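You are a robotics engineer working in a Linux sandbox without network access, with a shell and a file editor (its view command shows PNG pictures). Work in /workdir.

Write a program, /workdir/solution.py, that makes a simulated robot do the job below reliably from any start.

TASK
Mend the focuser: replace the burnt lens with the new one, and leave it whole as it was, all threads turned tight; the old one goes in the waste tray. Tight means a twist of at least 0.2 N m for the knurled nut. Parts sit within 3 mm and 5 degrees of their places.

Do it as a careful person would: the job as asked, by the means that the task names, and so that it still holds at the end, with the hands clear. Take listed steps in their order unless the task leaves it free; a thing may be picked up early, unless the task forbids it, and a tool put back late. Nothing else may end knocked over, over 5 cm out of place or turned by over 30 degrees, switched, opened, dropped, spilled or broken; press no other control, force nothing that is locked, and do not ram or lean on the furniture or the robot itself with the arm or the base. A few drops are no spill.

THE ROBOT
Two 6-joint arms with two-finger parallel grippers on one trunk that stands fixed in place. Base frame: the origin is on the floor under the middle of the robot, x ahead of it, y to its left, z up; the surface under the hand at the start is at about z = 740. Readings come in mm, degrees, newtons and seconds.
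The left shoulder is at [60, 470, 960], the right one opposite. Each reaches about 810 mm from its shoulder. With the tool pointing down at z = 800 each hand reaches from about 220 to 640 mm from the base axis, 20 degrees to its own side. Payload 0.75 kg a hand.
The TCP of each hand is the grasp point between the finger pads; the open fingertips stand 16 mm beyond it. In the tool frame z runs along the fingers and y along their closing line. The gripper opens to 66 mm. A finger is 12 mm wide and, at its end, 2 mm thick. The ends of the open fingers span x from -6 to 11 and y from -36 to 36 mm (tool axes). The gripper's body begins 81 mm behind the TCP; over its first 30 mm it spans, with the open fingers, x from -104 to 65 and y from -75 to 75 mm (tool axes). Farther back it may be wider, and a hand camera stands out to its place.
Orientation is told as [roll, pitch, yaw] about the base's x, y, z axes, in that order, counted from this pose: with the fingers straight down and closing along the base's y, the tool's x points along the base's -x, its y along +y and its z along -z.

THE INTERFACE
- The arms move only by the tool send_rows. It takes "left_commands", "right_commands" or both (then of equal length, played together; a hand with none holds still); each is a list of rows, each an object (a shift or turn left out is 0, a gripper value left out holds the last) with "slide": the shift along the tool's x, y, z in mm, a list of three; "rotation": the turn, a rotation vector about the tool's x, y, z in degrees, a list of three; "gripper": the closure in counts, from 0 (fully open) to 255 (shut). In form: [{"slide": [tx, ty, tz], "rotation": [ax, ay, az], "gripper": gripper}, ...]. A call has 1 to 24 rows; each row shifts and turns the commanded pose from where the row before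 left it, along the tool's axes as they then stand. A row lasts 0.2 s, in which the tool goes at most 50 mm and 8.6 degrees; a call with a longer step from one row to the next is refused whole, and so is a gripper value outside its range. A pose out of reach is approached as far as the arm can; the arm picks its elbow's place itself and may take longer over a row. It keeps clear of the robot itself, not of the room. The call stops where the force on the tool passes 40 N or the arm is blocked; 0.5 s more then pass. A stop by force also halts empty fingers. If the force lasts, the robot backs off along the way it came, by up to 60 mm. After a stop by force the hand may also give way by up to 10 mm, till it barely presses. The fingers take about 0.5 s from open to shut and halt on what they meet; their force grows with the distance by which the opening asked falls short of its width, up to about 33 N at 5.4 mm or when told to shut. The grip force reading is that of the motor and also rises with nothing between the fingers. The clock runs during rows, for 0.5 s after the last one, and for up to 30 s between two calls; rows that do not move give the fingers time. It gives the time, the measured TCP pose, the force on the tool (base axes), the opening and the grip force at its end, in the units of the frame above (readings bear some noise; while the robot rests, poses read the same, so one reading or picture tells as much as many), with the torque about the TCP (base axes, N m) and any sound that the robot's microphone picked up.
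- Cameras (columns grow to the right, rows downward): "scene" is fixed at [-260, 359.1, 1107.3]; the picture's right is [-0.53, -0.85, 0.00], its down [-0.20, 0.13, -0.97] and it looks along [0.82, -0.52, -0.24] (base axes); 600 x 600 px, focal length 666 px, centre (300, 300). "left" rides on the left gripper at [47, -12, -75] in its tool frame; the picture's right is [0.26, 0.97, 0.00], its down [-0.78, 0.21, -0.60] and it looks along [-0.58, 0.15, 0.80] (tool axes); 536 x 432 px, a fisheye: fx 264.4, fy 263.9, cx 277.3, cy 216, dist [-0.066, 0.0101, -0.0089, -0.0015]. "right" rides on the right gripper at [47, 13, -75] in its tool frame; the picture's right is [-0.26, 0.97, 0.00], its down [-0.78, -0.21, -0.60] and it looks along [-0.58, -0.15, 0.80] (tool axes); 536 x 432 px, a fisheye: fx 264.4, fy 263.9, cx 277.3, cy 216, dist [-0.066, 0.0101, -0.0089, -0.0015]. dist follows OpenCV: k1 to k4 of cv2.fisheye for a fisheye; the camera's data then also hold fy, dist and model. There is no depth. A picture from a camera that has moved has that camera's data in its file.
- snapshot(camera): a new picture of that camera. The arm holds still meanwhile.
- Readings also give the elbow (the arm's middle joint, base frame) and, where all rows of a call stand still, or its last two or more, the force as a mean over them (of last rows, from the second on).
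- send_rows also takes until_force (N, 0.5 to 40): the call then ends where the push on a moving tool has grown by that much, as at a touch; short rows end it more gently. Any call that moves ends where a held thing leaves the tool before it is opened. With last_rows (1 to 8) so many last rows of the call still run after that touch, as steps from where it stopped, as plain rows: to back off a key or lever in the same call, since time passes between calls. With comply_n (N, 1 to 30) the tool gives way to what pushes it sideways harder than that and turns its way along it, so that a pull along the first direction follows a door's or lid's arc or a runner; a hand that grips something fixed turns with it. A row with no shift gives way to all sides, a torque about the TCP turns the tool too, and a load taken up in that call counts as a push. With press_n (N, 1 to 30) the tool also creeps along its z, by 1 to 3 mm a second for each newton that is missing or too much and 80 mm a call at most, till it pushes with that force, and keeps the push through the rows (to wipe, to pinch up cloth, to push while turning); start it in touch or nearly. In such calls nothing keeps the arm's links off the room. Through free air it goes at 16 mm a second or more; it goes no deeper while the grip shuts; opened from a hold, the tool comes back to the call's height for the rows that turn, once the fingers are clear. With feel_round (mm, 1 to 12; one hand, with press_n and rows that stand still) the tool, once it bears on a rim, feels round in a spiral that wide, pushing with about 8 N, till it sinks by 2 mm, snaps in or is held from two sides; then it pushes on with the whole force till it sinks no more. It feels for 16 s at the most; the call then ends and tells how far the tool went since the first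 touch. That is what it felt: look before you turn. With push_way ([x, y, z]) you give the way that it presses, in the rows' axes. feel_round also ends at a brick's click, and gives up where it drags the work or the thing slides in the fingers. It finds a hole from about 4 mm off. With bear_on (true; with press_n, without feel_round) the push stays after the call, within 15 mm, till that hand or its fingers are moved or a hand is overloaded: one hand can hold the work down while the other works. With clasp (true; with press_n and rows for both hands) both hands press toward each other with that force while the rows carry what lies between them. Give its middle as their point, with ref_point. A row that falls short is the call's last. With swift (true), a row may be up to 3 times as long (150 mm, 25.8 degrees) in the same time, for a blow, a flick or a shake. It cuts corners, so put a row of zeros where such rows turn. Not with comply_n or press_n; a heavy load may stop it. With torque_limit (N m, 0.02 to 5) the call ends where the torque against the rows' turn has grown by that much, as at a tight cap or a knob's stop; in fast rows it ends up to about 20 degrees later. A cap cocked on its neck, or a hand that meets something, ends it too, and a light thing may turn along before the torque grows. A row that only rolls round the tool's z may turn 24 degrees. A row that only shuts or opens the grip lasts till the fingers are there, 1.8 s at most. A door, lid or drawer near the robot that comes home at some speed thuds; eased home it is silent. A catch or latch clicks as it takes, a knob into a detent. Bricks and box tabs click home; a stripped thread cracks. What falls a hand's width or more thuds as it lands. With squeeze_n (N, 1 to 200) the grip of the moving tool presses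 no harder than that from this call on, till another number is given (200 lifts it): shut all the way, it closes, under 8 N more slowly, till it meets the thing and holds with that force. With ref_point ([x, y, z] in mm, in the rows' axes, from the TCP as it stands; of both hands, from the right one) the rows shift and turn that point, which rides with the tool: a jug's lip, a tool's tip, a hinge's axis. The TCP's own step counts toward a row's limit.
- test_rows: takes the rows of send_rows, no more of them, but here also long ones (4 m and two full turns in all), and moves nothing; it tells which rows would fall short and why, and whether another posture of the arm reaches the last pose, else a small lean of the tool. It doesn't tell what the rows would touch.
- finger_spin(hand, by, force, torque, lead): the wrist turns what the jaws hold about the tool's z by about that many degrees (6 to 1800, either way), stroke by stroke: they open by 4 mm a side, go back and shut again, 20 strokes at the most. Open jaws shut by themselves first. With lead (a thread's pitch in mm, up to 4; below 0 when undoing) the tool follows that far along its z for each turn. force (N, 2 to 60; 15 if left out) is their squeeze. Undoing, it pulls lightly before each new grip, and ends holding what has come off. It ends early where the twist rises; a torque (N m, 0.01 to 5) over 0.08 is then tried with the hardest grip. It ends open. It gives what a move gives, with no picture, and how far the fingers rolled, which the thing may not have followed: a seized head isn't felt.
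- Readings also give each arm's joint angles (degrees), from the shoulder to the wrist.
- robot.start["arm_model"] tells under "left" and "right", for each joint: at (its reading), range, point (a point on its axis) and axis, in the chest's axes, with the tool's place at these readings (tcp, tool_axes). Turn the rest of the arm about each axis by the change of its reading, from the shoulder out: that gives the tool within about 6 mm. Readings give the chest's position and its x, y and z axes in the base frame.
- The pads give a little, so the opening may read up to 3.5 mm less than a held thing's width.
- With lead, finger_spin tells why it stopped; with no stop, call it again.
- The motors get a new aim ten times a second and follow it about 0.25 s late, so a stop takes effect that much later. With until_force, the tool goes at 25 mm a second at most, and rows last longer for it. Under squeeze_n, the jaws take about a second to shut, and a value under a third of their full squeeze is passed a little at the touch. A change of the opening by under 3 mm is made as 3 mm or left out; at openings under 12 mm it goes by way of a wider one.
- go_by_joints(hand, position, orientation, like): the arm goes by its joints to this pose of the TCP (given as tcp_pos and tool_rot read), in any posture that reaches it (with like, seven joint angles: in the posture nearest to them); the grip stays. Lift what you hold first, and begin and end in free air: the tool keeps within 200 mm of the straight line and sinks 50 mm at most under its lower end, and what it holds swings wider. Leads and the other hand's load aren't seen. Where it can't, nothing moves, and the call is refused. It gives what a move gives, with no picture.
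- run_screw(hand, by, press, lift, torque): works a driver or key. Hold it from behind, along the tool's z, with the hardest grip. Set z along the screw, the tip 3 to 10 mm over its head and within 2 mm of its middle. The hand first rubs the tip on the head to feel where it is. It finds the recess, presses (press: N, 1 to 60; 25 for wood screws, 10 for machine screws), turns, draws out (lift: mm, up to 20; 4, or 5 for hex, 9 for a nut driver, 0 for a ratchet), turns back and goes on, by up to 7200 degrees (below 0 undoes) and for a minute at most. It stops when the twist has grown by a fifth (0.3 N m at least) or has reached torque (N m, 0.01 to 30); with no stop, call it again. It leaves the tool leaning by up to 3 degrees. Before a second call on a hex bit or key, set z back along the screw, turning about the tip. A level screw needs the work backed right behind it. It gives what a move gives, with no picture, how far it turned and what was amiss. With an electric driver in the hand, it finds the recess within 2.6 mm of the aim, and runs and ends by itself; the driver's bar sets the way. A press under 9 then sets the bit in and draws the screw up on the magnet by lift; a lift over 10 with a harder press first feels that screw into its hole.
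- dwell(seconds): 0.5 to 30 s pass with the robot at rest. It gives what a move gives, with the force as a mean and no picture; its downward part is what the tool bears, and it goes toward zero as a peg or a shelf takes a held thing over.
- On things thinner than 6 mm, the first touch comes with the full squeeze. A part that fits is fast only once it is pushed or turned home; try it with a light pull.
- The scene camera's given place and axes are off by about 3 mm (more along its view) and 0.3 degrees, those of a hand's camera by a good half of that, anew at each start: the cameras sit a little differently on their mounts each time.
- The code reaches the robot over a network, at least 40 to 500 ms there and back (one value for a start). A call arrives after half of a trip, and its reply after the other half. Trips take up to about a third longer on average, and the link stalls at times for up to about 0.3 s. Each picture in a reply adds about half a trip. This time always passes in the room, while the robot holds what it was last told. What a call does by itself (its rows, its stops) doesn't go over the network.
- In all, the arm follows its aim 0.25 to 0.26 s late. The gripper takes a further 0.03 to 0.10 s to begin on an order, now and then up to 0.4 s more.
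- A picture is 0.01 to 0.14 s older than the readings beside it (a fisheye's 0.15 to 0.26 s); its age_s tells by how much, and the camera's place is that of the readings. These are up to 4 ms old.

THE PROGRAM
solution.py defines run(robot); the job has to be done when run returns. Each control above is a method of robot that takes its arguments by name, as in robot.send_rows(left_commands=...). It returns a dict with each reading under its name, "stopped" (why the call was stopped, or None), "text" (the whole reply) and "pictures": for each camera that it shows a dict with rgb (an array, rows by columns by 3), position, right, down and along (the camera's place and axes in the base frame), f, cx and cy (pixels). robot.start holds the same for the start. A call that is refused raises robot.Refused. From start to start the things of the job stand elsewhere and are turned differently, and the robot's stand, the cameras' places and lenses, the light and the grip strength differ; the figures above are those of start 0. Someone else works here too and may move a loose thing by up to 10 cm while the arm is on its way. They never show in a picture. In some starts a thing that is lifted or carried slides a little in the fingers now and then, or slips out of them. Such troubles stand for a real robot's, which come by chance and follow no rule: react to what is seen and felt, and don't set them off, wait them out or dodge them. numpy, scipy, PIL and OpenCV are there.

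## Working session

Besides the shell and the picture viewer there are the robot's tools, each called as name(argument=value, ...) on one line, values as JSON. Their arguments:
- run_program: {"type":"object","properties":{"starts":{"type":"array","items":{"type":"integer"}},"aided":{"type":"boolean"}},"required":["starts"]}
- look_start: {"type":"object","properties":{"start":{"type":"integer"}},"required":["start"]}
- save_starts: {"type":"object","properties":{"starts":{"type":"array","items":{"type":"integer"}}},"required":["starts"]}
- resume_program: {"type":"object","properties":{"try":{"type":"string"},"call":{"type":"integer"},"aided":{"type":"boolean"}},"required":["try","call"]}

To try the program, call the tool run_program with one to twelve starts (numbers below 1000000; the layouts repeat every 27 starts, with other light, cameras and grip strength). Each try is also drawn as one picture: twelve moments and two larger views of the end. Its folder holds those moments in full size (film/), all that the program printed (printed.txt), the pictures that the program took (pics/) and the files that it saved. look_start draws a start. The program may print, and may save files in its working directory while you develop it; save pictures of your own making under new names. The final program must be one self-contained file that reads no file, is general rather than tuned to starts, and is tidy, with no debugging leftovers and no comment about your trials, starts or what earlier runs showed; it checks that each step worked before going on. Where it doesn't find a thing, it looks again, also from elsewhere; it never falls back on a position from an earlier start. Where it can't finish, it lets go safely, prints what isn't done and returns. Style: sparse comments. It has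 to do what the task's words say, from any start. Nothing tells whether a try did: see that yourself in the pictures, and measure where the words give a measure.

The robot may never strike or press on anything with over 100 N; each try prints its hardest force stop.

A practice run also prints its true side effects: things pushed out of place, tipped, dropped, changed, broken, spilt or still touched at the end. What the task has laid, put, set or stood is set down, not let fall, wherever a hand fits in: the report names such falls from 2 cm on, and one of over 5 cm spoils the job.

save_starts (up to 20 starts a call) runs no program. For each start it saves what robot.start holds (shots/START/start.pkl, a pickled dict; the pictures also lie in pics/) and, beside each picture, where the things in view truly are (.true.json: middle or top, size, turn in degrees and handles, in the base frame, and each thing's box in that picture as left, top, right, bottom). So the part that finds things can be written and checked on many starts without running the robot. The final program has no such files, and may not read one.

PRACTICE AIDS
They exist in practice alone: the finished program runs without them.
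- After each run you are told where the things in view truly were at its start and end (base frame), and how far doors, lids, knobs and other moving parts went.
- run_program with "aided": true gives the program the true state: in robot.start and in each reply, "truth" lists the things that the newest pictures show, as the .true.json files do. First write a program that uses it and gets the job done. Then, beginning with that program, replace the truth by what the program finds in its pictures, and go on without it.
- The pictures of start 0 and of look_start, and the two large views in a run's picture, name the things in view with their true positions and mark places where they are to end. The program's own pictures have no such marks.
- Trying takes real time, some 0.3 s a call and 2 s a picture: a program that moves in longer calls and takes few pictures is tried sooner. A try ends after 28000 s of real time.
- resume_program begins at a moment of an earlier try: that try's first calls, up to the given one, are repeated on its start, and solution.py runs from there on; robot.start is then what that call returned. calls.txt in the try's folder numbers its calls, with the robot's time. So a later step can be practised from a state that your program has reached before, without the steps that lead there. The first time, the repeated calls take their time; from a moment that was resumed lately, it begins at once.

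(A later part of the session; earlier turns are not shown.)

```bash
cd /workdir; sed -n 420,1010p tmp/built.py
```

```text
    for kind in stack:
        S += plate_model(kind, SEAT[kind], kind == stack[-1], kind == stack[-1])
    for x in (-1, 1):
        if x in nuts:
            S += nut_model(46 * x, 100 + nuts[x], False)
        else:
            S.append(prism(circle(3.9, 46 * x, 0, 12), SEAT[stack[-1]] + 12, POST, *COL['steel'], weight=0))
    return S


def hull_points(side, w):
    P = [(x, sg * (w / 2 + y), z) for z, xs, ys in ((15.8, (-2, 8), (0, 3)), (0, (-8, 11), (1, 9)), (-20, (-15, 16),
        (3, 18)), (-40, (-27, 0, 28), (5, 25)), (-68, (-20, 20), (7, 27))) for x in xs for y in ys for sg in (-1, 1)]
    P += [(x, y, -68) for x in (-19, 0, 19) for y in np.linspace(-76, 76, 11)]
    P += [(x, y * (1 if side == 'right' else -1), z) for x, z in ((35, -76), (52, -64), (66, -74)) for y in (2, 23)]
    P += [(x, y, z) for x, z in ((-35, -82), (-65, -108), (-97, -96), (-106, -116)) for y in (-23, 0, 23)]
    P += [(x, y, z) for x in (-35, 35) for y in (-35, 35) for z in (-150, -190, -230)]
    return np.array(P, float)


def block(T, hx, hy, r, top):
    return inv(T), np.array([hx, hy]), r, top


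def clearance(P, blocks):
    least = np.inf
    for C, half, r, top in blocks:
        Q = app(C, P)
        d = np.abs(Q[:, :2]) - half
        side = np.linalg.norm(np.maximum(d, 0), axis=1) + np.minimum(d.max(1), 0) - r
        least = min(least, np.maximum(side, Q[:, 2] - top).min())
    return least


def middle(W):
    return app(W, [0, 0, 7])


def part_blocks(name, W):
    F = pose(middle(W) - [0, 0, 7], rz(yaw_of(W)))
    top = 16 + np.abs(W[2, :2]) @ [59, 24]
    if 'nut' in name:
        return [block(F, 0, 0, 13, 14 + 6 * np.hypot(*W[2, :2]))]
    return [block(F, 46, 0, 13, top), block(F, 18, 0, 25, top), block(F, 0, 0, 11, 31 if name == 'white' else 16)]


def stack_blocks(W, top='white', nuts=(-1, 1)):
    posts = [block(W @ pose([46 * x, 0, 0]), 0, 0, 13 if x in nuts else 4, 114) for x in (-1, 1)]
    return posts + part_blocks(top, W @ pose([0, 0, SEAT[top]]))


def part_model(name):
    if 'nut' in name:
        return nut_model() + [prism(circle(7.8), 0, 5, (150, 120, 60), COL['gold'][1]),
                              disc(3.9, 0, 0, 0, (90, 75, 50))]
    holes = [disc(4.4, x, 0, 0, (15, 15, 18), weight=0.5) for x in (-46, 46)]
    return plate_model(name) + holes + ([disc(15.6, 0, 0, 0, GLASS[name], 24, weight=0.5)] if name in GLASS else [])


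def lowest(name, W):
    return app(W, np.vstack([so.P for so in part_model(name)]))[:, 2].min()


FLIP = pose(R=np.diag([1.0, -1, -1]))


def other_side(name):
    return pose([0, 0, 19 if 'nut' in name else 12]) @ FLIP


def tray_model():
    return [prism(box(92, 57), 0, 30, *COL['tray'], step=5)]


def tray_blocks(W):
    return [block(W @ pose([x, y, 0]), hx, hy, 3, 30)
            for x, y, hx, hy in ((92, 0, 0, 57), (-92, 0, 0, 57), (0, 57, 92, 0), (0, -57, 92, 0))]


# Arm control

TOP = 740.0
TIP = 15.85
JOLT = 2.5
DOWN = np.diag([-1.0, 1, -1])
JOINTS = [0, 1, 3, 4, 5, 6]
# How far each joint trails its aim when it turns down or up its range, in degrees.
TRAIL = np.array([[-0.12, -1.8, -0.3, -0.15, -0.3, -0.25], [0.18, 0.4, 0.55, 0.15, 0.1, 0.25]])


def from_rpy(rpy):
    return Rotation.from_euler('xyz', rpy, degrees=True).as_matrix() @ DOWN


def tool_yaw(T):
    return heading(T[:, 1]) - 90


def wrap(a, period=360):
    return (a + period / 2) % period - period / 2


def angle(R):
    return np.degrees(np.linalg.norm(logm(R)))


def tool_at(p, yaw):
    return pose(p, rz(yaw) @ DOWN)


def raised(T, z):
    return pose([0, 0, z]) @ T


def tilt(W):
    return np.degrees(np.arccos(np.clip(W[2, 2], -1, 1)))


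def slope(W):
    return 90 - abs(90 - tilt(W))


def level(T, step=180):
    return pose(T[:3, 3], expm(rz(heading(T[:3, 2]))[:, 1] * -np.radians(wrap(tilt(T), step))) @ T[:3, :3])


def settled(W):
    return level(W) if slope(W) < 5 else W


def jaw(w):
    return dict(gripper=float(np.clip(255 * (1 - w / 66), 0, 255)))


def title(name):
    return 'knurled nut' if 'nut' in name else dict(burnt='burnt lens', lens='new lens', red='cover glass',
        white='nozzle plate')[name]


class Trouble(Exception):
    pass


class Dropped(Trouble):
    pass


class Hopeless(Trouble):
    pass


class Hand:
    def __init__(self, robot, side):
        self.robot, self.side = robot, side
        m = robot.start['arm_model'][side]
        chest = np.array(robot.start['chest position'])
        self.at = np.array(m['at'])[JOINTS]
        self.pts = np.array(m['point'])[JOINTS] + [0, 0, chest[2]]
        self.axes = unit(np.array(m['axis'])[JOINTS])
        self.home = pose(np.array(m['tcp']) + [0, 0, chest[2]], ortho(np.array(m['tool_axes']).T))
        self.limits = np.array(m['range'], float)[JOINTS].T + [[4, 4, 18, 4, 4, 4], [-4, -1.5, -10, -4, -4, -4]]
        self.shoulder = self.pts[1]
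        self.spin = np.sign(self.axes[5] @ self.home[:3, 2])
        self.dp, self.dR = np.zeros(3), np.eye(3)
        self.trail = TRAIL.copy()
        self.mount = mount(side)
        self.read(robot.start)
        self.command = self.raw
        self.lag = np.zeros(6)
        self.holds = self.held = None
        self.aligned = False

    def fk(self, q, jac=False):
        T = np.eye(4)
        P, A = [], []
        for pt, ax, R in zip(self.pts, self.axes, expm(self.axes * np.radians(q - self.at)[:, None])):
            P.append(app(T, pt))
            A.append(T[:3, :3] @ ax)
            T = T @ pose(pt - R @ pt, R)
        T = T @ self.home
        if not jac:
            return T
        return T, np.radians(np.vstack([np.cross(A, T[:3, 3] - np.array(P)).T, np.array(A).T]))

    def ik(self, T, q):
        q = np.array(q, float)
        for _ in range(40):
            F, J = self.fk(q, True)
            dq = np.linalg.lstsq(J, np.r_[T[:3, 3] - F[:3, 3], logm(T[:3, :3] @ F[:3, :3].T)], rcond=None)[0]
            q += dq * min(1, 15 / max(np.abs(dq).max(), 1e-09))
            if np.abs(dq).max() < 0.001:
                return q

    def posture(self, T, spare=0):
        """The joint angles for a pose, or None where it is out of reach."""
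        T = self.untrue(T)
        wrist = app(T, [0, 0, -200]) - self.shoulder
        if np.linalg.norm(wrist) > 610:
            return None
        q = np.array([0, 35, 60, 0, 85, 0.0])
        q[0] = wrap(heading(wrist) - heading(self.fk(q)[:3, 3] - self.shoulder)) * np.sign(self.axes[0, 2])
        D = self.fk(q)[:3, :3].T @ T[:3, :3]
        q[5] = self.spin * np.degrees(np.arctan2(D[1, 0] - D[0, 1], D[0, 0] + D[1, 1]))
        q = self.ik(T, q)
        m = spare * np.array([1, 0.3, 1, 1, 1, 0]) + [0, 0, 0, 0, 0, max(spare, 6)]
        if q is not None and (q > self.limits[0] + m).all() and (q < self.limits[1] - m).all() and (q[4] > 20):
            return q

    def read(self, d):
        self.raw = pose(d[self.side + '_tcp_pos'], from_rpy(d[self.side + '_tool_rot']))
        q = np.array(d[self.side + '_joint angles'])[JOINTS]
        fine = self.ik(self.raw, q)
        self.q = fine if fine is not None and np.abs(fine - q).max() < 3 else q
        self.width = d[self.side + '_width']
        self.force = np.array(d[self.side + '_wrist_force'])
        self.torque = np.array(d[self.side + '_wrist_torque'])
        return d

    def true(self, T):
        return pose(T[:3, 3] + self.dp, self.dR @ T[:3, :3])

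    def untrue(self, T):
        return pose(T[:3, 3] - self.dp, self.dR.T @ T[:3, :3])

    @property
    def pose(self):
        return self.true(self.raw)

    def send(self, rows, **kw):
        d = self.read(self.robot.send_rows(**{self.side + '_commands': rows}, **kw))
        for row in rows:
            self.command = self.command @ pose(row.get('slide', [0, 0, 0]),
                                               expm(np.radians(row.get('rotation', [0, 0, 0]))))
        if d['stopped']:
            self.command = self.raw
        aim = self.ik(self.command, self.q)
        if aim is not None:
            self.lag = aim - self.q
        if self.holds and self.width < 8:
            raise Dropped('the %s slipped out of the fingers' % title(self.holds))
        return d

    def play(self, aims, still=1, **kw):
        """Sends joint aims as rows."""
        prev = self.command
        rows = []
        for a in aims:
            T = self.fk(a)
            D = inv(prev) @ T
            prev = T
            k = int(max(1, np.ceil(np.linalg.norm(D[:3, 3]) / 45), np.ceil(angle(D[:3, :3]) / 8)))
            rv = logm(D[:3, :3]) / k
            for i in range(k):
                rows.append(dict(slide=(expm(rv * i).T @ D[:3, 3] / k).tolist(), rotation=np.degrees(rv).tolist()))
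        rows += [{}] * still
        for i in range(0, len(rows), 24):
            d = self.send(rows[i:i + 24], **kw)
            if d['stopped']:
                break
        return d

    def learn(self, way):
        """Notes how far the joints trailed in a free move; way is -1, 0 or 1 for each."""
        lo, hi = self.trail
        off = np.where(way > 0, self.lag - hi, np.where(way < 0, self.lag - lo, 0)) * 0.6
        off = np.clip(off, self.lag - hi, self.lag - lo)
        new = self.trail + off
        other = int(off[1] < 0 if way[1] == 0 else way[1] < 0)
        new[other, 1] = self.trail[other, 1]
        new[other, 1] = new[1 - other, 1] + (2 * other - 1) * np.clip(new[1, 1] - new[0, 1], 1.2, 2.8)
        self.trail = new

    def ease(self, lag, dq, soft=0.15):
        lo, hi = self.trail
        return np.clip(lag + dq * (hi - lo) / soft, lo, hi)

    def path(self, T, step=25, turn=0):
        A = self.raw
        B = self.untrue(T)
        rv = logm(rz(-turn) @ B[:3, :3] @ A[:3, :3].T)
        n = int(max(1, np.ceil(np.linalg.norm(B[:3, 3] - A[:3, 3]) / step),
                    np.ceil(max(np.degrees(np.linalg.norm(rv)), abs(turn)) / 7)))
        qs = [self.q]
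        for u in np.arange(1, n + 1) / n:
            q = self.ik(pose(A[:3, 3] + (B[:3, 3] - A[:3, 3]) * u, rz(turn * u) @ expm(rv * u) @ A[:3, :3]), qs[-1])
            if (q is None or (q < np.minimum(self.limits[0] - 1, qs[-1])).any()
                    or (q > np.maximum(self.limits[1] + 1, qs[-1])).any()):
                return None
            qs.append(q)
        return qs

    def swing(self, T):
        """A path by the joints that hardly sinks below its ends, for where the straight one is out of reach."""
        q = self.posture(T)
        if q is None:
            return None
        qs = list(np.linspace(self.q, q, int(np.abs(q - self.q).max() / 4) + 2))
        z = [self.fk(q)[2, 3] for q in qs]
        return qs if min(z) > min(z[0], z[-1]) - 20 else None

    def move(self, T, step=25, free=True, **kw):
        t = wrap(yaw_of(T[:3, :3] @ self.pose[:3, :3].T))
        qs = self.path(T, step, t) or self.path(T, step, t - 360 * np.sign(t))
        if qs is None and min(T[2, 3], self.pose[2, 3]) > TOP + 150:
            qs = self.swing(T)
        if qs is None:
            raise Trouble('a place is out of reach')
        lag = self.lag
        aims = []
        for a, b in zip(qs, qs[1:]):
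            lag = self.ease(lag, b - a)
            aims.append(b + lag)
        d = self.play(aims, **kw)
        last = qs[-1] - qs[max(0, len(qs) - 3)]
        if free and (not d['stopped']):
            self.learn(np.sign(last) * (np.abs(last) > 0.4))
        return d

    def error(self, T):
        return T[:3, 3] - self.pose[:3, 3], np.degrees(logm(T[:3, :3] @ self.pose[:3, :3].T))

    def settle(self, T, side=0.5, up=2, turn=0.6, tries=6):
        """Creeps up to a pose, sparing the heavy joints a reversal where it can."""
        for i in range(tries + 1):
            dp, dr = self.error(T)
            if np.hypot(*dp[:2]) < side and abs(dp[2]) < up and (np.abs(dr).max() < turn):
                return True
            if i == tries:
                return False
            W = np.r_[1 / side, 1 / side, 1 / up, np.full(3, np.degrees(1) / turn)]
            e = np.r_[dp, self.dR.T @ np.radians(dr)] * W
            J = self.fk(self.q, True)[1] * W[:, None]
            cost = np.array([2, 2, 2, 1, 1, 1.0])
            dq = np.linalg.solve(J.T @ J + np.diag(cost ** 2), J.T @ e)
            for j in (1, 2):
                if dq[j] * (self.lag - self.trail.mean(0))[j] < 0 and abs(dq[j]) < 0.15:
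                    cost[j] = 100
            dq = np.linalg.solve(J.T @ J + np.diag(cost ** 2), J.T @ e)
            if self.play([self.q + dq + self.lag + (self.ease(self.lag, dq, 0.1) - self.lag) * 0.8])['stopped']:
                return False
            self.learn(np.zeros(6))

    def lower(self, T, step=3.0, short=2.5, steer=0.5):
        """Feels down the vertical through T. Tells whether it met something above T."""

        def joints(z, q):
            q = self.ik(self.untrue(raised(T, z)), q)
            if q is None:
                raise Trouble('a place is out of reach')
            return q
        z = self.pose[2, 3] - T[2, 3]
        q = joints(z, self.q)
        lag = self.lag
        trim = np.zeros(6)
        idle = 2.0
        while z > 0.01:
            z = max(z - step, 0)
            goal = joints(z, q)
            lag = self.ease(lag, goal - q, 0.1)
            q = goal
            before = self.pose[2, 3]
            d = self.play([q + lag + trim])
            dp, dr = self.error(raised(T, z))
            J = self.fk(q, True)[1]
            if d['stopped'] or -dp[2] > short + np.clip(idle + 2.5 - self.force[2], 0, 2) * 3:
                return True
            if before - self.pose[2, 3] > 0.7 * step:
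                idle = min(self.force[2], idle + 1)
            if dp[2] > 0:
                z -= dp[2]
                trim += np.linalg.solve(J, [0, 0, dp[2], 0, 0, 0])
                q = joints(z, q)
            trim += steer * np.linalg.solve(J, np.r_[dp[:2], 0, np.radians(dr)])
        return False

    def haul(self, T, step=8.0, lead=50.0, near=4.0, lift=5.0):
        """Drags what the hand holds over the table to T, bearing some of its weight. Tells whether it got there."""
        carrot = self.pose
        q = self.q
        lag = np.clip(self.lag, *self.trail)
        lag[1] = self.trail[0, 1]
        stops = 0
        way = unit((T - self.pose)[:3, 3] * [1, 1, 0])
        for i in range(90):
            left = (T[:3, 3] - self.pose[:3, 3]) * [1, 1, 0]
            far = np.linalg.norm(left)
            if far < near or left @ way < 1:
                return True
            if np.linalg.norm(carrot[:2, 3] - self.pose[:2, 3]) > lead or self.width < 42:
                break
            share = min(1, (step if np.linalg.norm(self.force) < 26 else 3) / far)
            rise = np.clip((self.force[2] + lift) * 0.15, -1, 2.5) if i else 0
            carrot = pose(carrot[:3, 3] + left * share + [0, 0, rise],
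                          expm(logm(T[:3, :3] @ carrot[:3, :3].T) * share) @ carrot[:3, :3])
            goal = self.ik(self.untrue(carrot), q)
            if goal is None or (goal < self.limits[0] - 2).any() or (goal > self.limits[1] + 2).any():
                break
            eased = self.ease(lag, goal - q)
            eased[1] = lag[1]
            lag = eased
            q = goal
            stopped = self.play([q + lag], still=0)['stopped']
            if stopped:
                stops += 1
                carrot = raised(self.pose, 2)
                q = self.q
                if stops > 2:
                    break
        return False

    def bide(self, seconds):
        """Holds still until the time is up or what the hand grips gives a jolt."""
        for _ in range(seconds // 30):
            before = self.pose
            self.read(self.robot.dwell(seconds=30))
            if np.linalg.norm(self.pose[:3, 3] - before[:3, 3]) > JOLT:
                return

    def give_way(self):
        """Follows the push on the tool until little is left of it."""
        for _ in range(8):
            if np.linalg.norm(self.force) < 7:
                return
            self.move(pose(np.clip(self.force * 0.25, -3, 3)) @ self.pose, free=False)

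    def relax(self):
        """Takes the push off without lifting."""
        mid, half = self.trail.mean(0), (self.trail[1] - self.trail[0]) / 4
        self.play([self.q + np.clip(self.lag, mid - half, mid + half)], still=0)

    def rock(self, sway):
        """Bears down lightly and sways from side to side, to ease a part over a ledge."""
        self.relax()
        down = np.linalg.solve(self.fk(self.q, True)[1], [0, 0, -1, 0, 0, 0])
        self.play([self.q + self.ease(self.lag, down * 2, 0.1) + down * 1.5], still=0)
        steps = np.diff([(0, 0, 0), (1, 0, 0), (-1, 0, 0), (0, 0, 0), (0, 1, 0), (0, -1, 0), (0, 0, 0), (0, 0, 1),
                         (0, 0, -1), (0.7, 0.7, 0), (-0.7, -0.7, 0), (0, 0, 0)], axis=0) * sway / 2
        self.send([dict(slide=[x, y, 0], rotation=[0, 0, turn / 2.5]) for x, y, turn in steps.tolist()
                   for _ in (0, 1)] + [{}])

    def roll_angle(self):
        return self.q[5] * self.spin

    def roll(self, to, first=(), last=(), rate=23.5, **kw):
        deg = to - self.roll_angle()
        n = int(max(1, np.ceil(abs(deg) / rate)))
        return self.send(list(first) + [dict(rotation=[0, 0, deg / n])] * n + list(last), **kw)

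    def grip(self, width, **kw):
        if width:
            self.holds = None
        self.send([jaw(width)], **kw)
        return self.width

    def look(self):
        pic = self.robot.snapshot(camera=self.side)['pictures'][self.side]
        v = View(pic)
        v.hand, v.raw = self, self.raw
        v.T = self.pose @ self.mount
        v.blind = [(fingers(self.width), inv(self.mount))]
        return v

    def look_past(self):
        """A picture in which what the hand holds is blanked out."""
        v = self.look()
        if self.holds:
            v.blind.append((part_model(self.holds), inv(self.mount) @ self.held))
        return v


# Finding things in pictures

OPPONENT = np.array([[0.33, 1.0, 0.5], [0.33, -1, 0.5], [0.33, 0, -1]])
CELL = 5.0
CELLS = np.stack(np.meshgrid(np.arange(150, 820, CELL), np.arange(-680, 560, CELL), indexing='ij'), -1)


def locate(v, solids, W, sig, span=0, others=(), top=1, hidden=()):
    """Fits a thing in a view, beginning at the pose W. Gives its pose and the share of its edges found."""
    C = inv(v.T)
    T0 = C @ W
    others = [(S, C @ P) for S, P in others]
    blind = v.blind + [(S, C @ P) for S, P in hidden]
    starts = shift_search(v, solids, T0, others, blind, span, top) if span else [T0]
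    if span:
        starts = [pose(T[:3, 3], T0[:3, :3]) if sig[3] < 0.03 else T for T in starts]
    T, score, e = max((fit(v, solids, T, others, blind, (T0, sig), (10, 6, 4, 3, 2.5) if span > 15
                           else (6, 4, 3, 2.5)) for T in starts), key=lambda r: r[1])
    return v.T @ T, score


class Sight:
    """A view in opponent colours, balanced on the table, with what hides the table left out."""

    def __init__(self, v, hidden=()):
        self.v = v
        self.C = inv(v.T)
        uv = np.stack(np.meshgrid(np.arange(1.5, v.w, 4), np.arange(1.5, v.h, 4)), -1)
        d = v.rays(uv.reshape(-1, 2))
        size = uv.shape[:2]
        hit = cast(v.blind + [(S, self.C @ P) for S, P in hidden], d)[2] >= 0
        clear = cv2.erode((v.inside(uv, 0) & ~hit.reshape(size)).astype(np.uint8), np.ones((3, 3)))
        d = d @ v.T[:3, :3].T
        P = v.T[:3, 3] + d * ((TOP - v.T[2, 3]) / np.minimum(d[:, 2], -0.01))[:, None]
        colours = v.sample(uv).reshape(-1, 3)
        table = (clear.ravel() > 0) & (P[:, 0] > 230) & (P[:, 0] < 650) & (np.abs(P[:, 1])
            < 450) & (np.ptp(colours, axis=1) < 0.25 * colours.max(1))
        self.gain = TABLE / np.median(colours[table], axis=0) if table.sum() > 100 else np.ones(3)
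        img = cv2.GaussianBlur(v.img, (0, 0), 1.2) * self.gain @ OPPONENT
        self.img = np.dstack([img, cv2.resize(clear, (v.w, v.h), interpolation=cv2.INTER_NEAREST)]).astype(np.float32)

    def at(self, P):
        uv = self.v.project(app(self.C, P))
        I = self.v.sample(uv, self.img)
        I[..., 3] *= self.v.inside(uv)
        return I

    def bare(self, P):
        """Which of the points are in sight, and which of those look like the table."""
        I = self.at(P)
        off = I[..., :3] - TABLE @ OPPONENT
        seen = I[..., 3] > 0.9
        return seen, seen & (np.hypot(off[..., 1], off[..., 2]) < 11) & (off[..., 0] > -62) & (off[..., 0] < 36)

    def pattern(self, solids, W, n=26):
        """Points on a thing and on the table round it, with the colours they should have."""
        P = app(W, np.vstack([so.P for so in solids]))
        eye = self.v.T[:3, 3]
        mid = (P.min(0) + P.max(0)) / 2
        ahead = unit(mid - eye)
        a = unit(np.cross(ahead, W[:3, 0] + 0.01))
        b = np.cross(ahead, a)
        Q = (P - eye) @ np.array([a, b]).T / ((P - eye) @ ahead)[:, None]
        pad = 0.14 * np.ptp(Q, axis=0).max()
        g = np.meshgrid(*np.linspace(Q.min(0) - pad, Q.max(0) + pad, n).T)
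        d = unit(ahead + g[0][..., None] * a + g[1][..., None] * b).reshape(-1, 3)
        depth, col, who = cast([(solids, pose(-eye) @ W)], d)
        keep = cv2.dilate((who >= 0).reshape(n, n).astype(np.uint8), np.ones((5, 5))).ravel() > 0
        depth = np.where(who < 0, (TOP - eye[2]) / np.minimum(d[:, 2], -0.05), depth)
        return (eye + d * depth[:, None])[keep], (col @ OPPONENT)[keep]

    def likeness(self, solids, W, shifts=np.zeros((1, 3))):
        """Correlation of a thing's colours with the picture, and the share of it in sight."""
        P, col = self.pattern(solids, W)
        I = self.at(P + shifts[:, None])
        w = I[..., 3:]
        n = w.sum(1, keepdims=True) + 1e-06
        a = I[..., :3] - (I[..., :3] * w).sum(1, keepdims=True) / n
        b = col - (col * w).sum(1, keepdims=True) / n
        aa, ab, bb = [(w * x * y).sum((1, 2)) for x, y in ((a, a), (a, b), (b, b))]
        return ab / np.sqrt((np.maximum(aa, 0.25 * bb) + 1) * (bb + 1)), n.ravel() / len(P)

    def search(self, solids, places, turns=range(0, 180, 15), lie=np.eye(4), core=None, least=0.55, count=3):
        """The likeliest poses of a thing that lies on the table at one of the places."""
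        places = ring(places, TOP)
        found = []
        if core is not None:
            seen, bare = self.bare((places + [0, 0, core])[:, None])
            places = places[(seen & ~bare).ravel()]
        tiles = np.floor(places[:, :2] / 90) @ [1, 100]
        for tile in np.unique(tiles):
            P = places[tiles == tile]
            mid = P.mean(0)
            for turn in turns:
                like, share = self.likeness(solids, pose(mid, rz(turn)) @ lie, P - mid)
                like = like * np.minimum(share / least, 1)
                i = like.argmax()
                found.append((like[i], pose(P[i], rz(turn)) @ lie))
        best = []
        for like, W in sorted(found, key=lambda f: -f[0]):
            if (len(best) < count
                    and all((gap(W, B) > 25 or abs(wrap(yaw_of(W) - yaw_of(B), 180)) > 25 for _, B in best))):
                best.append((like, W))
        return best


def coloured(name, I):
    """Which of the opponent colours belong to a part. A dark plate is told by its glass."""
    light, red, yellow = np.moveaxis(I[..., :3], -1, 0)
    if name == 'red':
        return (red > 45) & (yellow < 0.8 * red)
    if name == 'white':
        return (light > 214) & (np.abs(yellow) < 25) | (red > 50) & (yellow > 0.8 * red)
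    return (yellow > (20 if name == 'burnt' else 40)) & (red < 0.8 * yellow)


def stray(v, name, things, P):
    """For each point, 1 where a view shows the part's colour unexplained, -1 where it shows another, else 0."""
    sight = Sight(v)
    uv = np.stack(np.meshgrid(np.arange(0.5, v.w, 2), np.arange(0.5, v.h, 2)), -1)
    size = uv.shape[:2]
```

```bash
cd /workdir; sed -n 1,330p dev/job.py
```

```text
from seek import *
from collections import namedtuple
from itertools import chain
from scipy.optimize import least_squares

Grasp=namedtuple('Grasp','T opening width')
LEANS=(0,15,-15,28,-28,38)
def pinch(p,yaw=0,lean=0,tip=0,pad=3):
    """The tool with its fingertips at p, leaning about its closing line and tipped across it."""
    return pose(p,rz(yaw)@DOWN@expm([np.radians(tip),0,0])@expm([0,-np.radians(lean),0]))@pose([-pad,0,-TIP])
def by_flats(leans=(0,)):
    return [Grasp(pinch([3*np.tan(np.radians(lean))*c,0,3+abs(lean)/20],90-90*c,lean),66,47.5) for lean in leans for c in (1,-1)]
def by_ring(leans=(15,25,35)):
    return [Grasp(pinch([0,0,12.3],side+turn,lean,pad=6.5),52,38.5) for lean in leans for turn in (0,20,-20,40,-40) for side in (90,-90)]
def by_tab(leans=(0,20,-20,38,-38)):
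    return [Grasp(pinch([x,0,3+abs(lean)/20],yaw,lean),46,32.5) for lean in leans for x in (-47,47) for yaw in (0,180)]
def by_knurl(leans=(0,)):
    return [Grasp(pinch([0,0,5],yaw,lean,pad=0),44,23.3) for lean in leans for yaw in (0,60,-60,120,-120)]
def round_knurl():
    ways=product(((0,3),(24,4),(41,4),(48,4),(70,4),(90,4),(138,0),(160,1),(180,1.5)),(1,-1),range(0,360,15))
    return [Grasp(pinch([0,0,9.5],yaw,lean*sign)@pose([0,0,deep]),40,23.3) for (lean,deep),sign,yaw in ways]
def any_grasp(name,W):
    """The grasps from above on a part, whichever way it lies."""
    if 'nut' in name: grasps=by_knurl((0,15,30)) if upright(W) else round_knurl()
    else:
        grasps=by_flats(LEANS+(42,-42))+by_tab()
        grasps+=[g._replace(T=g.T@pose(R=expm([tip,0,0])),opening=56) for g in by_flats(LEANS) for tip in (0,.15,-.15)]
        grasps+=[g._replace(T=pose([0,0,15])@FLIP@g.T) for g in grasps]+(by_ring() if name!='white' else [])
    level_enough=.2 if 'nut' in name else .6
    return [g for g in grasps if (W@g.T)[2,2]<-.68 and abs((W@g.T)[2,1])<level_enough]
def grip_angle(held): return np.degrees(np.arctan2(-held[0,2],-held[2,2]))
def landing(name,held,spot):
    """Tool poses that set a part down on a spot, as far right way up as its lie in the fingers allows."""
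    turn=grip_angle(held); sign=np.sign(turn); size=abs(turn); pivot=pose([3,0,11]); poses=[]
    if size>145: steps=[(size-180,180)]
    elif 'nut' in name: steps=[(min(size,42),size-min(size,42))]
    else:
        # A plate is stood on one end, and swivels in the fingers as it is laid flat.
        lean=35+(size-35)/3; steps=np.linspace((lean,size-lean),(30,0),8)
    for lean,tip in steps:
        G=pose(R=spot[:3,:3]@DOWN@ry(-sign*lean)); W=G@pivot@pose(R=ry(sign*(lean+tip)-turn))@inv(pivot)@held
        shift=sign*59*(1-np.cos(np.radians(tip)))*(len(steps)>1)
        poses.append(pose(app(spot,[shift,0,0])-np.r_[middle(W)[:2],lowest(name,W)])@G)
    return poses
def upright(W): return tilt(W)<5 and W[2,3]<TOP+8
def on_table(W): return pose([W[0,3],W[1,3],TOP],rz(yaw_of(W)))
def facing(W,like): return W@pose(R=rz(180*round(wrap(yaw_of(like)-yaw_of(W))/180)))
def patch(hx,hy,step=12): return ring(np.array(list(product(np.linspace(-hx,hx,int(2*hx/step)+2),np.linspace(-hy,hy,int(2*hy/step)+2)))),0)
def cell(P): return tuple(np.clip(np.round((P[:,:2]-CELLS[0,0])/CELL),0,np.array(CELLS.shape[:2])-1).astype(int).T)
def base_block(W): return block(on_table(W),85,60,0,13)
def leeway(stand,lens): return clearance(app(on_table(lens),RIM),[base_block(stand)])
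def tipped_up(W,way,rise):
    """The stand's pose when it is tipped on its feet toward a direction, till the far ones have risen by so much."""
    lever=(app(W,FEET)-W[:3,3])@way; pivot=pose(W[:3,3]+way*lever.max())
    return pivot@pose(R=expm(np.cross([0,0,1],way)*rise/np.ptp(lever)))@inv(pivot)@W
FEET=ring(box(72.1,47.1),0)
RIM=plate_model('lens')[0].P
TOUR=dict(left=((300,60,-35),(400,200,-15),(300,380,0)),right=((540,-360,0),(350,-360,0),(300,-100,30),(470,-120,20)))

class Bench:
    """What is known of the things on the table, and the looking that keeps it true."""
    def __init__(s,robot):
        s.robot=robot; s.right,s.left=Hand(robot,'right'),Hand(robot,'left')
        s.stack=['blue','green','burnt','red','white']; s.nuts={-1:0,1:0}; s.loose={}; s.views=[]
        s.tight=set(); s.lost=None; s.kept=[]; s.stand=s.tray=s.home=None; s.free=np.zeros(CELLS.shape[:2],bool)
    def stand_solids(s): return stand_model(s.stack,s.nuts)
    def comes_next(s,name): return 0<SEAT.get(name,0)-SEAT[s.stack[-1]]<23
    def things(s,*skip):
        out=[(part_model(name),W) for name,W in s.loose.items() if name not in skip]
        if 'stand' not in skip: out.append((s.stand_solids(),s.stand))
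        if 'tray' not in skip and s.tray is not None: out.append((tray_model(),s.tray))
        return out
    def blocks(s,*skip):
        out=[b for name,W in s.loose.items() if name not in skip for b in part_blocks(name,W)]
        if 'stand' not in skip: out+=stack_blocks(s.stand,s.stack[-1],s.nuts)+[base_block(s.stand)]
        return out+tray_blocks(s.tray)+[block(pose([0,0,TOP]),2000,2000,0,-8)]
    def fits(s,h,G,width,skip=(),room=8,spare=4,rise=70):
        """The joint angles for a grasp that the hand can reach from above without touching anything."""
        if h.posture(raised(G,rise),spare) is not None and clearance(app(G,hull_points(h.side,width)),s.blocks(*skip))>room:
            return h.posture(G,spare)
    def choose(s,h,W,grasps,skip=(),**kw):
        found=[(tilt(g.T@pose(R=DOWN))*8+abs(q[5])+(g.width<40)*200,i) for i,g in enumerate(grasps) for q in [s.fits(h,W@g.T,g.opening,skip,**kw)] if q is not None]
        return grasps[min(found)[1]] if found else None
    def within(s,h,T,most=592):
        """Draws a pose toward the shoulder until the arm reaches it."""
        d=app(T,[0,0,-200])-h.shoulder; r=np.hypot(*d[:2])
        drawn=[pose(np.r_[d[:2]/r*(np.clip(r,215+less,np.sqrt((most-less)**2-d[2]**2))-r),0])@T@pose(R=rz(turn)) for less in (0,10,25,50) for turn in (0,8,-8)]
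        return next((D for D in drawn if h.posture(D) is not None),drawn[0])
    def ahead(s,h,W): return heading(W[:3,3]-h.shoulder)
    def reach(s,h,P): return np.linalg.norm((P-h.shoulder)[...,:2],axis=-1)
    def travel(s,h,T,high=TOP+165):
        other=s.left if h is s.right else s.right
        if gap(T,other.pose)<330: s.park(other)
        here=h.pose
        if h.holds and abs(grip_angle(h.held))>43: high+=45
        if gap(T,here)>25 or angle(T[:3,:3]@here[:3,:3].T)>25:
            if here[2,3]<high-5: h.move(s.within(h,raised(here,high-here[2,3])),still=0)
            if T[2,3]<high-5: h.move(s.within(h,raised(T,high-T[2,3])),step=40,still=0)
        h.move(T,step=25 if T[2,3]<high else 40,still=2)
    def park(s,h):
        T=tool_at([310,np.sign(h.shoulder[1])*400,TOP+300],0)
        if gap(T,h.pose)>40:
            h.move(s.within(h,raised(h.pose,max(0,TOP+200-h.pose[2,3]))),still=0); h.move(T,step=45)
    def overlook(s,h,W,height=230,turn=0,back=0,aside=0):
        """A picture from above a place."""
        ahead=s.ahead(h,W); p=W[:3,3]-back*rz(ahead)[:,0]; p[2]=TOP+height
        s.travel(h,s.within(h,tool_at(p,ahead+turn)@pose([-20,aside*np.sign(h.shoulder[1]),0])))
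        return h.look_past()
    def tour(s,h):
        for x,y,yaw in TOUR[h.side]:
            s.travel(h,s.within(h,tool_at([x,y,TOP+310],yaw)))
            yield h.look_past()
    def check_mount(s,h,v):
        M,share=fit_mount(v,h.side,h.width,h.mount)
        if share>.3: h.mount=M
        v.T=h.pose@h.mount; v.blind=[(fingers(h.width),inv(h.mount))]
    def seek(s,views,solids,places,sig,hidden=(),sure=1.6,name='',**kw):
        """The best pose of a thing in any of the views, with a score of up to 2."""
        best=0,None
        for v in views:
            v.T=v.hand.true(v.raw)@v.hand.mount; sight=Sight(v,hidden)
            for like,W in sight.search(solids,places,**kw):
                if like<.45: break
                for span in (8,0): W,score=locate(v,solids,W,sig,span,hidden=hidden,name=name)
                like,share=sight.likeness(solids,W); score=(score+like[0])*min(1,share[0]/kw.get('least',.55))
                if score>best[0]: best=score,W
            if best[0]>sure: break
        note('seek',name,round(best[0],2),best[1] is not None and (best[1][:3,3],round(yaw_of(best[1])),round(tilt(best[1]))))  #dbg
        return best

    def survey(s):
        left=list(s.tour(s.left)); s.views=list(s.tour(s.right))
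        s.find_stand(s.views[::-1]+left); s.calibrate(); s.home=on_table(s.stand)
        s.find_tray(left+s.views)
        s.find_part(s.right,'lens',s.views)
        s.loose['lens']=facing(s.loose['lens'],s.stand)
        s.chart(s.views)
        s.mark(s.stand,110,85); s.mark(s.loose['lens'],75,40); s.mark(s.tray,105,70)
    def chart(s,views):
        for v in views:
            v.T=v.hand.true(v.raw)@v.hand.mount
            s.free|=Sight(v).bare(np.dstack([CELLS,np.full(CELLS.shape[:2],TOP)]))[1]
    def mark(s,W,hx,hy): s.free[cell(app(W,patch(hx,hy,3)))]=True
    def looks(s,h,W=None):
        """Pictures from over a place and round it, then of the whole table."""
        if W is not None:
            for turn,back in ((0,0),(-70,70),(70,70),(0,-90)):
                s.views.append(s.overlook(h,W,250,turn,back)); yield s.views[-1]
        yield from s.tour(h)
    def find_stand(s,views=()):
        for source in (views,s.looks(s.right,s.stand)):
            score,W=s.seek(source,s.stand_solids(),area(240,720,-500,300,8),[15,15,15,.1,.1,.15],core=30,count=2,name='stand')
            if score>1.15: s.stand=W if s.stand is None else facing(W,s.stand); return
        raise Trouble('the stand cannot be found')
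    def find_tray(s,views=()):
        for source in (views,s.looks(s.left,s.tray)):
            score,W=s.seek(source,tray_model(),area(260,740,-250,480,10),[20,20,10,.06,.06,.2],s.things('tray','burnt'),core=15,count=2,name='tray')
            if score>1.2: s.tray=on_table(W); return
        raise Trouble('the waste tray cannot be found')
    def spy(s,name,views):
        """Searches the views for a loose part. Tells whether it was found."""
        nut='nut' in name; last=s.loose.get(name); places=area(220,760,-560,420,4 if nut else 5)
        if last is not None and not upright(last): return False
        if last is not None: places=places[np.linalg.norm(places-last[:2,3],axis=1)<260]
        score,W=s.seek(views,part_model(name),places,[10,10,3,.03,.03,1e-4 if nut else .15],s.things(name),1.55,core=12,turns=[0] if nut else range(0,180,15),name=name)
        if score<1.25: W=s.trace_lens() if name=='lens' else None
        if W is not None: s.loose[name]=level(W if last is None else facing(W,last))
        return W is not None
    def find_part(s,h,name,views=()):
        if not (views and s.spy(name,views) or s.spy(name,s.looks(h,s.loose.get(name,s.stand)))): s.hunt(h,name)
    def strays(s,name,views):
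        """Places where the views agree on a part's colour and it could rest, the nearest to its last place first."""
        last=s.loose.get(name,s.stand)[:3,3]; P=CELLS[s.free]; P=P[np.linalg.norm(P-last[:2],axis=1)<300]
        P=np.vstack([ring(P,TOP+z) for z in range(7,135,5)]); Q=np.abs(app(inv(on_table(s.stand)),P))
        P=P[(Q[:,2]<42)|(Q[:,0]<100)&(Q[:,1]<70)]; P=P[:len(P)//100*100]
        votes=np.array([stray(v,name,s.things(name),P) for v in views]); P=P[(votes.sum(0)>1)&(votes.min(0)>=0)]
        size=65 if name in ('red','white') else 20; found=[]
        while len(P)>2 and len(found)<12:
            some=P[::len(P)//600+1]; mid=some[(np.linalg.norm(some[:,None]-some,axis=2)<size*.6).sum(1).argmax()]
            for _ in range(3): near=np.linalg.norm(P-mid,axis=1)<size; mid=P[near].mean(0)
            found.append((np.linalg.norm(mid-last)+900/near.sum(),mid)); P=P[~near]
        return [mid for _,mid in sorted(found,key=lambda f:f[0])[:3]]
    def rate(s,name,W,v,views):
        """Fits a part freely in one view, and scores that pose by all of them and by how it would rest."""
        solids,others=part_model(name),s.things(name); step,play,spin=(90,20,1e-4) if 'nut' in name else (180,8,.2)
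        for span in (10,0): W,_=locate(v,solids,W,[8,8,8,.25,.25,spin],span,others,name='hunt')
        beside=clearance(on_table(W)[None,:3,3],s.blocks(name)[:-1]); floors=[0]*bool(beside>-8)+[13]*bool(beside<10)
        over=min((lowest(name,W)-TOP-floor for floor in floors),key=abs); lies=abs(wrap(tilt(W),step))<play and abs(over)<9
        if lies:
            floor=lowest(name,W)-over; W=level(W,step); ray=W[:3,3]-v.T[:3,3]; W=pose(ray*(floor-lowest(name,W))/ray[2])@W
            W,_=locate(v,solids,W,[3,3,1,.01,.01,spin/4],0,others,name='hunt')
        scores=sorted(locate(view,solids,W,[1.5,1.5,1,.02,.02,spin/10],0,others,name='hunt')[1] for view in views)
        apart=clearance(middle(W)[None],stack_blocks(s.stand,s.stack[-1],())[2:])
        taken=any(np.linalg.norm(middle(W)-middle(P))<11 for other,P in s.loose.items() if other!=name)
        unlikely=taken or apart<-2 or not lies and (over<-9 or over>9 and apart>35)
        return (np.mean(scores[len(views)//4:])+scores[-1])/2+.06*lies-.4*unlikely,W
    def guesses(s,name,views):
        """Fits of a part on the posts and wherever its colour shows, with their scores."""
        sights=[Sight(v) for v in views]; solids=part_model(name)
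        looks_like=lambda stack:sum(sight.likeness(stand_model(stack,{}),s.stand)[0][0] for sight in sights)
        note('on posts?',name,round(looks_like(s.stack),2),s.comes_next(name) and round(looks_like(s.stack+[name]),2))  #dbg
        if s.comes_next(name) and looks_like(s.stack+[name])>looks_like(s.stack):
            for z,v in product(np.arange(SEAT[name],POST,12),views): yield s.rate(name,s.stand@pose([0,0,z]),v,views)
        for mid in s.strays(name,views):
            ways=sorted(postures(name,mid),key=lambda W:-sum(sight.likeness(solids,W)[0][0] for sight in sights))
            for W,v in product(ways[:24],views): yield s.rate(name,W,v,views)
    def hunt(s,h,name):
        """Finds a part that may lie any way up, and on anything."""
        views=[]
        for v in s.looks(h,s.loose.get(name,s.stand)):
            views=views[-2:]+[v]
            found=sorted(s.guesses(name,views),key=lambda f:-f[0])[:5] if len(views)>2 else []
            note('hunt',name,' | '.join('%.2f %d,%d,%d t%d'%(f,*middle(W),tilt(W)) for f,W in found))  #dbg
            if not found or found[0][0]<.4: continue
            W=found[0][1]; high=clearance(middle(W)[None],stack_blocks(on_table(s.stand)))<130
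            close=s.overlook(h,W,max(W[2,3]-TOP+70,165 if high else 95),back=20)
            ways=product((W@side for _,W in found for side in (np.eye(4),other_side(name))),views+[close])
            fits=[s.rate(name,W,v,views+[close]) for W,v in ways]
            score,W=max(fits,key=lambda f:f[0])
            note('hunted',name,round(score,2),middle(W),round(tilt(W)),round(yaw_of(W)),truth_of(name))  #dbg
            if score>.55: s.loose[name]=W; return
        raise Trouble('the %s cannot be found'%title(name))
    def trace_lens(s):
        """Finds the new lens by as much of its dark outline as shows round the stand's base."""
        g=np.arange(-250,251,2.); F=on_table(s.stand); P=app(F,np.stack(np.meshgrid(g,g,[9.]),-1)[:,:,0]); others=s.things('lens')
        views=[v for v in s.views if gap(v.T,F)<220]
        if not views: return None
        I=np.array([Sight(v,others).at(P) for v in views]); seen=I[...,3]>.9
        dark,golden=(I[...,0]<105)&(np.abs(I[...,1])<30),(I[...,2]>60)&(I[...,1]<.8*I[...,2])
        votes=(np.where(dark|golden,1.,-1.)*seen).sum(0)/np.maximum(seen.sum(0),1); found=[]
        near=(np.abs(g)<190)&(np.abs(g)[:,None]<165)
        for turn in range(0,180,3):
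            body=cv2.fillPoly(np.zeros((79,79),np.uint8),[np.round((OUT@rz(turn)[:2,:2].T/2+39)*16).astype(np.int32)],1,shift=4)
            margin=cv2.dilate(body,np.ones((15,15)))-cv2.dilate(body,np.ones((7,7)))
            score=(cv2.filter2D(votes,-1,body*1.)-2*cv2.filter2D(np.maximum(votes,0),-1,margin*1.))*near
            i,j=np.unravel_index(score.argmax(),score.shape); found.append((score[i,j],F@pose([g[j],g[i],0],rz(turn))))
        score,W=max(found,key=lambda f:f[0])
        edges=max(locate(v,plate_model('lens'),W,[6,6,4,.1,.1,.1],8,others,name='trace')[1] for v in views)
        note('trace',round(score),round(edges,2),(inv(F)@W)[:2,3],round(wrap(yaw_of(W)-yaw_of(F),180)),'tilt',round(tilt(s.stand),1),rel())  #dbg
        return W if score>110 and edges>.5 else None
    def calibrate(s):
        """Views of the stand from several sides tell how the right hand truly lies against its readings."""
        h=s.right; S=s.stand_solids(); seen=[]; h.grip(66)
        def model(x):
            pivot=pose([0,0,TIP]); M=pivot@pose(R=expm([x[3],x[4],0]))@inv(pivot)@h.mount
            return [pose(raw[:3,3]+[0,0,x[5]],expm(x[:3])@raw[:3,:3])@M@T for raw,T in seen],M,pose(x[6:9],expm([x[9],x[10],0])@rz(x[11]))
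        def residual(x,firm):
            Ws,M,W=model(x); D=[pose([0,0,-60])@inv(W)@V@pose([0,0,60]) for V in Ws]
            return np.concatenate([np.r_[d[:3,3]/.7,logm(d[:3,:3])/.003] for d in D]+[x[3:5]/.005,x[:3]/.05,x[5:6]/3,firm*np.r_[x[8]-TOP,x[9:11]*300]])
        for attempt in range(3):
            seen.clear()
            for turn,back,z in ((0,20,260),(-115,40,185),(0,60,175),(115,40,185)):
                v=s.overlook(h,s.stand,z+15*attempt,turn*(1-.1*attempt),back); s.views.append(v)
                if not turn: s.check_mount(h,v)
                W,score=locate(v,S,s.stand,[30,30,30,.2,.2,.2],40,top=2,name='stand')
                if score<.7: W,score=locate(v,S,W,[30,30,30,.2,.2,.2],16,name='stand')
                if score>.55: seen.append((h.raw,inv(v.T)@W)); s.stand=W
            if len(seen)<3: s.find_stand(); continue
            for firm in (0,10):
                r=least_squares(residual,np.r_[np.zeros(6),s.stand[:3,3],0,0,yaw_of(s.stand)],x_scale=[.01]*5+[1]*4+[.01,.01,1],args=(firm,)); x=r.x
                if np.hypot(*x[9:11])>.025: break
            note('calibrated',np.degrees(x[:5]),x[5:9],np.degrees(x[9:11]),round(x[11],1),round(r.cost,1))  #dbg
            if r.cost<60 and angle(expm(x[:3]))<10:
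                h.dR,h.dp=expm(x[:3]),np.array([0,0,x[5]]); _,h.mount,s.stand=model(x); h.aligned=True
                return
        raise Trouble('the views of the stand do not agree')
    def align(s,h):
        """Corrects the left hand's readings by a view of the stand."""
        S=s.stand_solids(); h.grip(66)
        for lean,height in ((20,200),(30,230),(10,260)):
            T=s.within(h,pinch(app(s.stand,[0,0,height]),s.ahead(h,s.stand),lean)@pose([40,0,0]),580); s.travel(h,T)
            v=h.look(); s.check_mount(h,v); seen=s.stand
            for span in (40,10): seen,score=locate(v,S,seen,[30,30,20,.06,.06,.06],span,top=3,name='align')
            if score>.55 and angle(seen[:3,:3].T@s.stand[:3,:3])<12:
                P=s.stand@inv(seen)@h.pose; h.dR=P[:3,:3]@h.raw[:3,:3].T; h.dp=P[:3,3]-h.raw[:3,3]; h.aligned=True
                note('aligned',round(score,2),h.dp,np.degrees(logm(h.dR)))  #dbg
                return
        raise Trouble('the left hand does not see the stand')
    def see_stand(s,v,span=12,sig=(4,4,.7,.004,.004,.05),hidden=()):
        W,score=locate(v,s.stand_solids(),s.stand if tilt(s.stand)>1.5 else level(s.stand),sig,span,hidden=hidden,name='stand')
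        if score>.35: s.stand=W
        return score>.35
    def visit_stand(s,h,T):
        """Goes to a pose over the stand, given in the stand's axes, and finds the stand anew from there."""
        for _ in range(3):
            s.travel(h,s.within(h,s.stand@T)); v=h.look()
            if s.see_stand(v,20,(10,10,1.5,.006,.006,.1)): return
            s.find_stand(); s.stand=on_table(s.stand)
        raise Trouble('the stand is lost from sight')
    def see_part(s,h,name,span):
        W=s.loose[name]; v=h.look(); turn=1e-4 if 'nut' in name else span/100; solids=part_model(name)
        others,hidden=((),s.things(name)) if upright(W) else (s.things(name),()); rise,tip=(2.5,.01) if slope(W)<5 else (span,.08)
        W,score=locate(v,solids,settled(W),[span,span,rise,tip,tip,turn],span,others,2,hidden,name=name)
        like=Sight(v,hidden).likeness(solids,W)[0][0] if hidden else 1
        note('    like',round(like,2))  #dbg
        seen=like>.5 and score>(.45 if hidden else .38)
        if seen: s.loose[name]=right_way(v,settled(W)) if 'nut' in name else settled(W)
        return seen
    def confirm(s,h,name,span):
        """Finds a part anew. Tells whether it lies about as was thought."""
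        W=s.loose[name]
        if s.see_part(h,name,span): return gap(W,s.loose[name])<20 and angle(W[:3,:3].T@s.loose[name][:3,:3])<15
        s.find_part(h,name)
        return False
    def see_tray(s,h):
        for _ in range(2):
            v=s.overlook(h,s.tray,220,aside=110*bool(h.holds)); W=s.tray
            for span in (40,10): W,score=locate(v,tray_model(),on_table(W),[span,span,4,.02,.02,.1],span,top=2,hidden=s.things('tray','burnt'),name='tray')
            if score>.55: s.tray=on_table(W); return v
            s.find_tray([v])
        return v
    def in_hand(s,h,v):
        W,score=locate(v,part_model(h.holds),h.pose@h.held,[4,2,3,.03,.1,.03] if 'nut' not in h.holds else [3,1,2,.02,.05,1e-4],12,top=2,name='held')
        if score>.4: h.held=inv(h.pose)@W
    def spots(s,name):
        """Free places on the table for a part within easy reach of the right hand, the nearest to the stand first."""
        h=s.right; nut='nut' in name; blocks=s.blocks(name)[:-1]+[block(W,60,30,10,16) for other,W in s.kept if other!=name]; body=patch(22,35) if nut else patch(64,44)
        low=cv2.distanceTransform(s.free.astype(np.uint8),cv2.DIST_L2,3)*CELL
        high=cv2.distanceTransform((s.free|(CELLS[...,0]<270)&(np.abs(CELLS[...,1])<400)).astype(np.uint8),cv2.DIST_L2,3)*CELL
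        P=ring(area(255,600,-480,120,15),TOP); r=s.reach(h,P); P,r=P[(r>260)&(r<562)],r[(r>260)&(r<562)]
        for p in P[np.argsort(np.linalg.norm(P-s.stand[:3,3],axis=1)+.6*np.maximum(0,r-480))]:
            for turn in (0,) if nut else (0,30,-30,60,-60,90):
                W=pose(p,rz(s.ahead(h,pose(p))+turn)); G=W@by_flats()[0].T; B=app(W,body)
                if low[cell(B)].min()>4 and clearance(B,blocks)>6 and high[cell(app(G,hull_points('right',66)))].min()>12 and s.fits(h,G,66,(name,),7.9,8) is not None and clearance(app(G,hull_points('right',66)),stack_blocks(s.stand))>20: yield W
    def spot(s,name,wanted=lambda W:True):
        """A place for a part that a fresh look shows to be bare."""
        for _ in range(6):
            W=next(filter(wanted,s.spots(name)),None)
            if W is None: return None
            P=app(W,patch(26,26,4) if 'nut' in name else patch(62,36,4))
```

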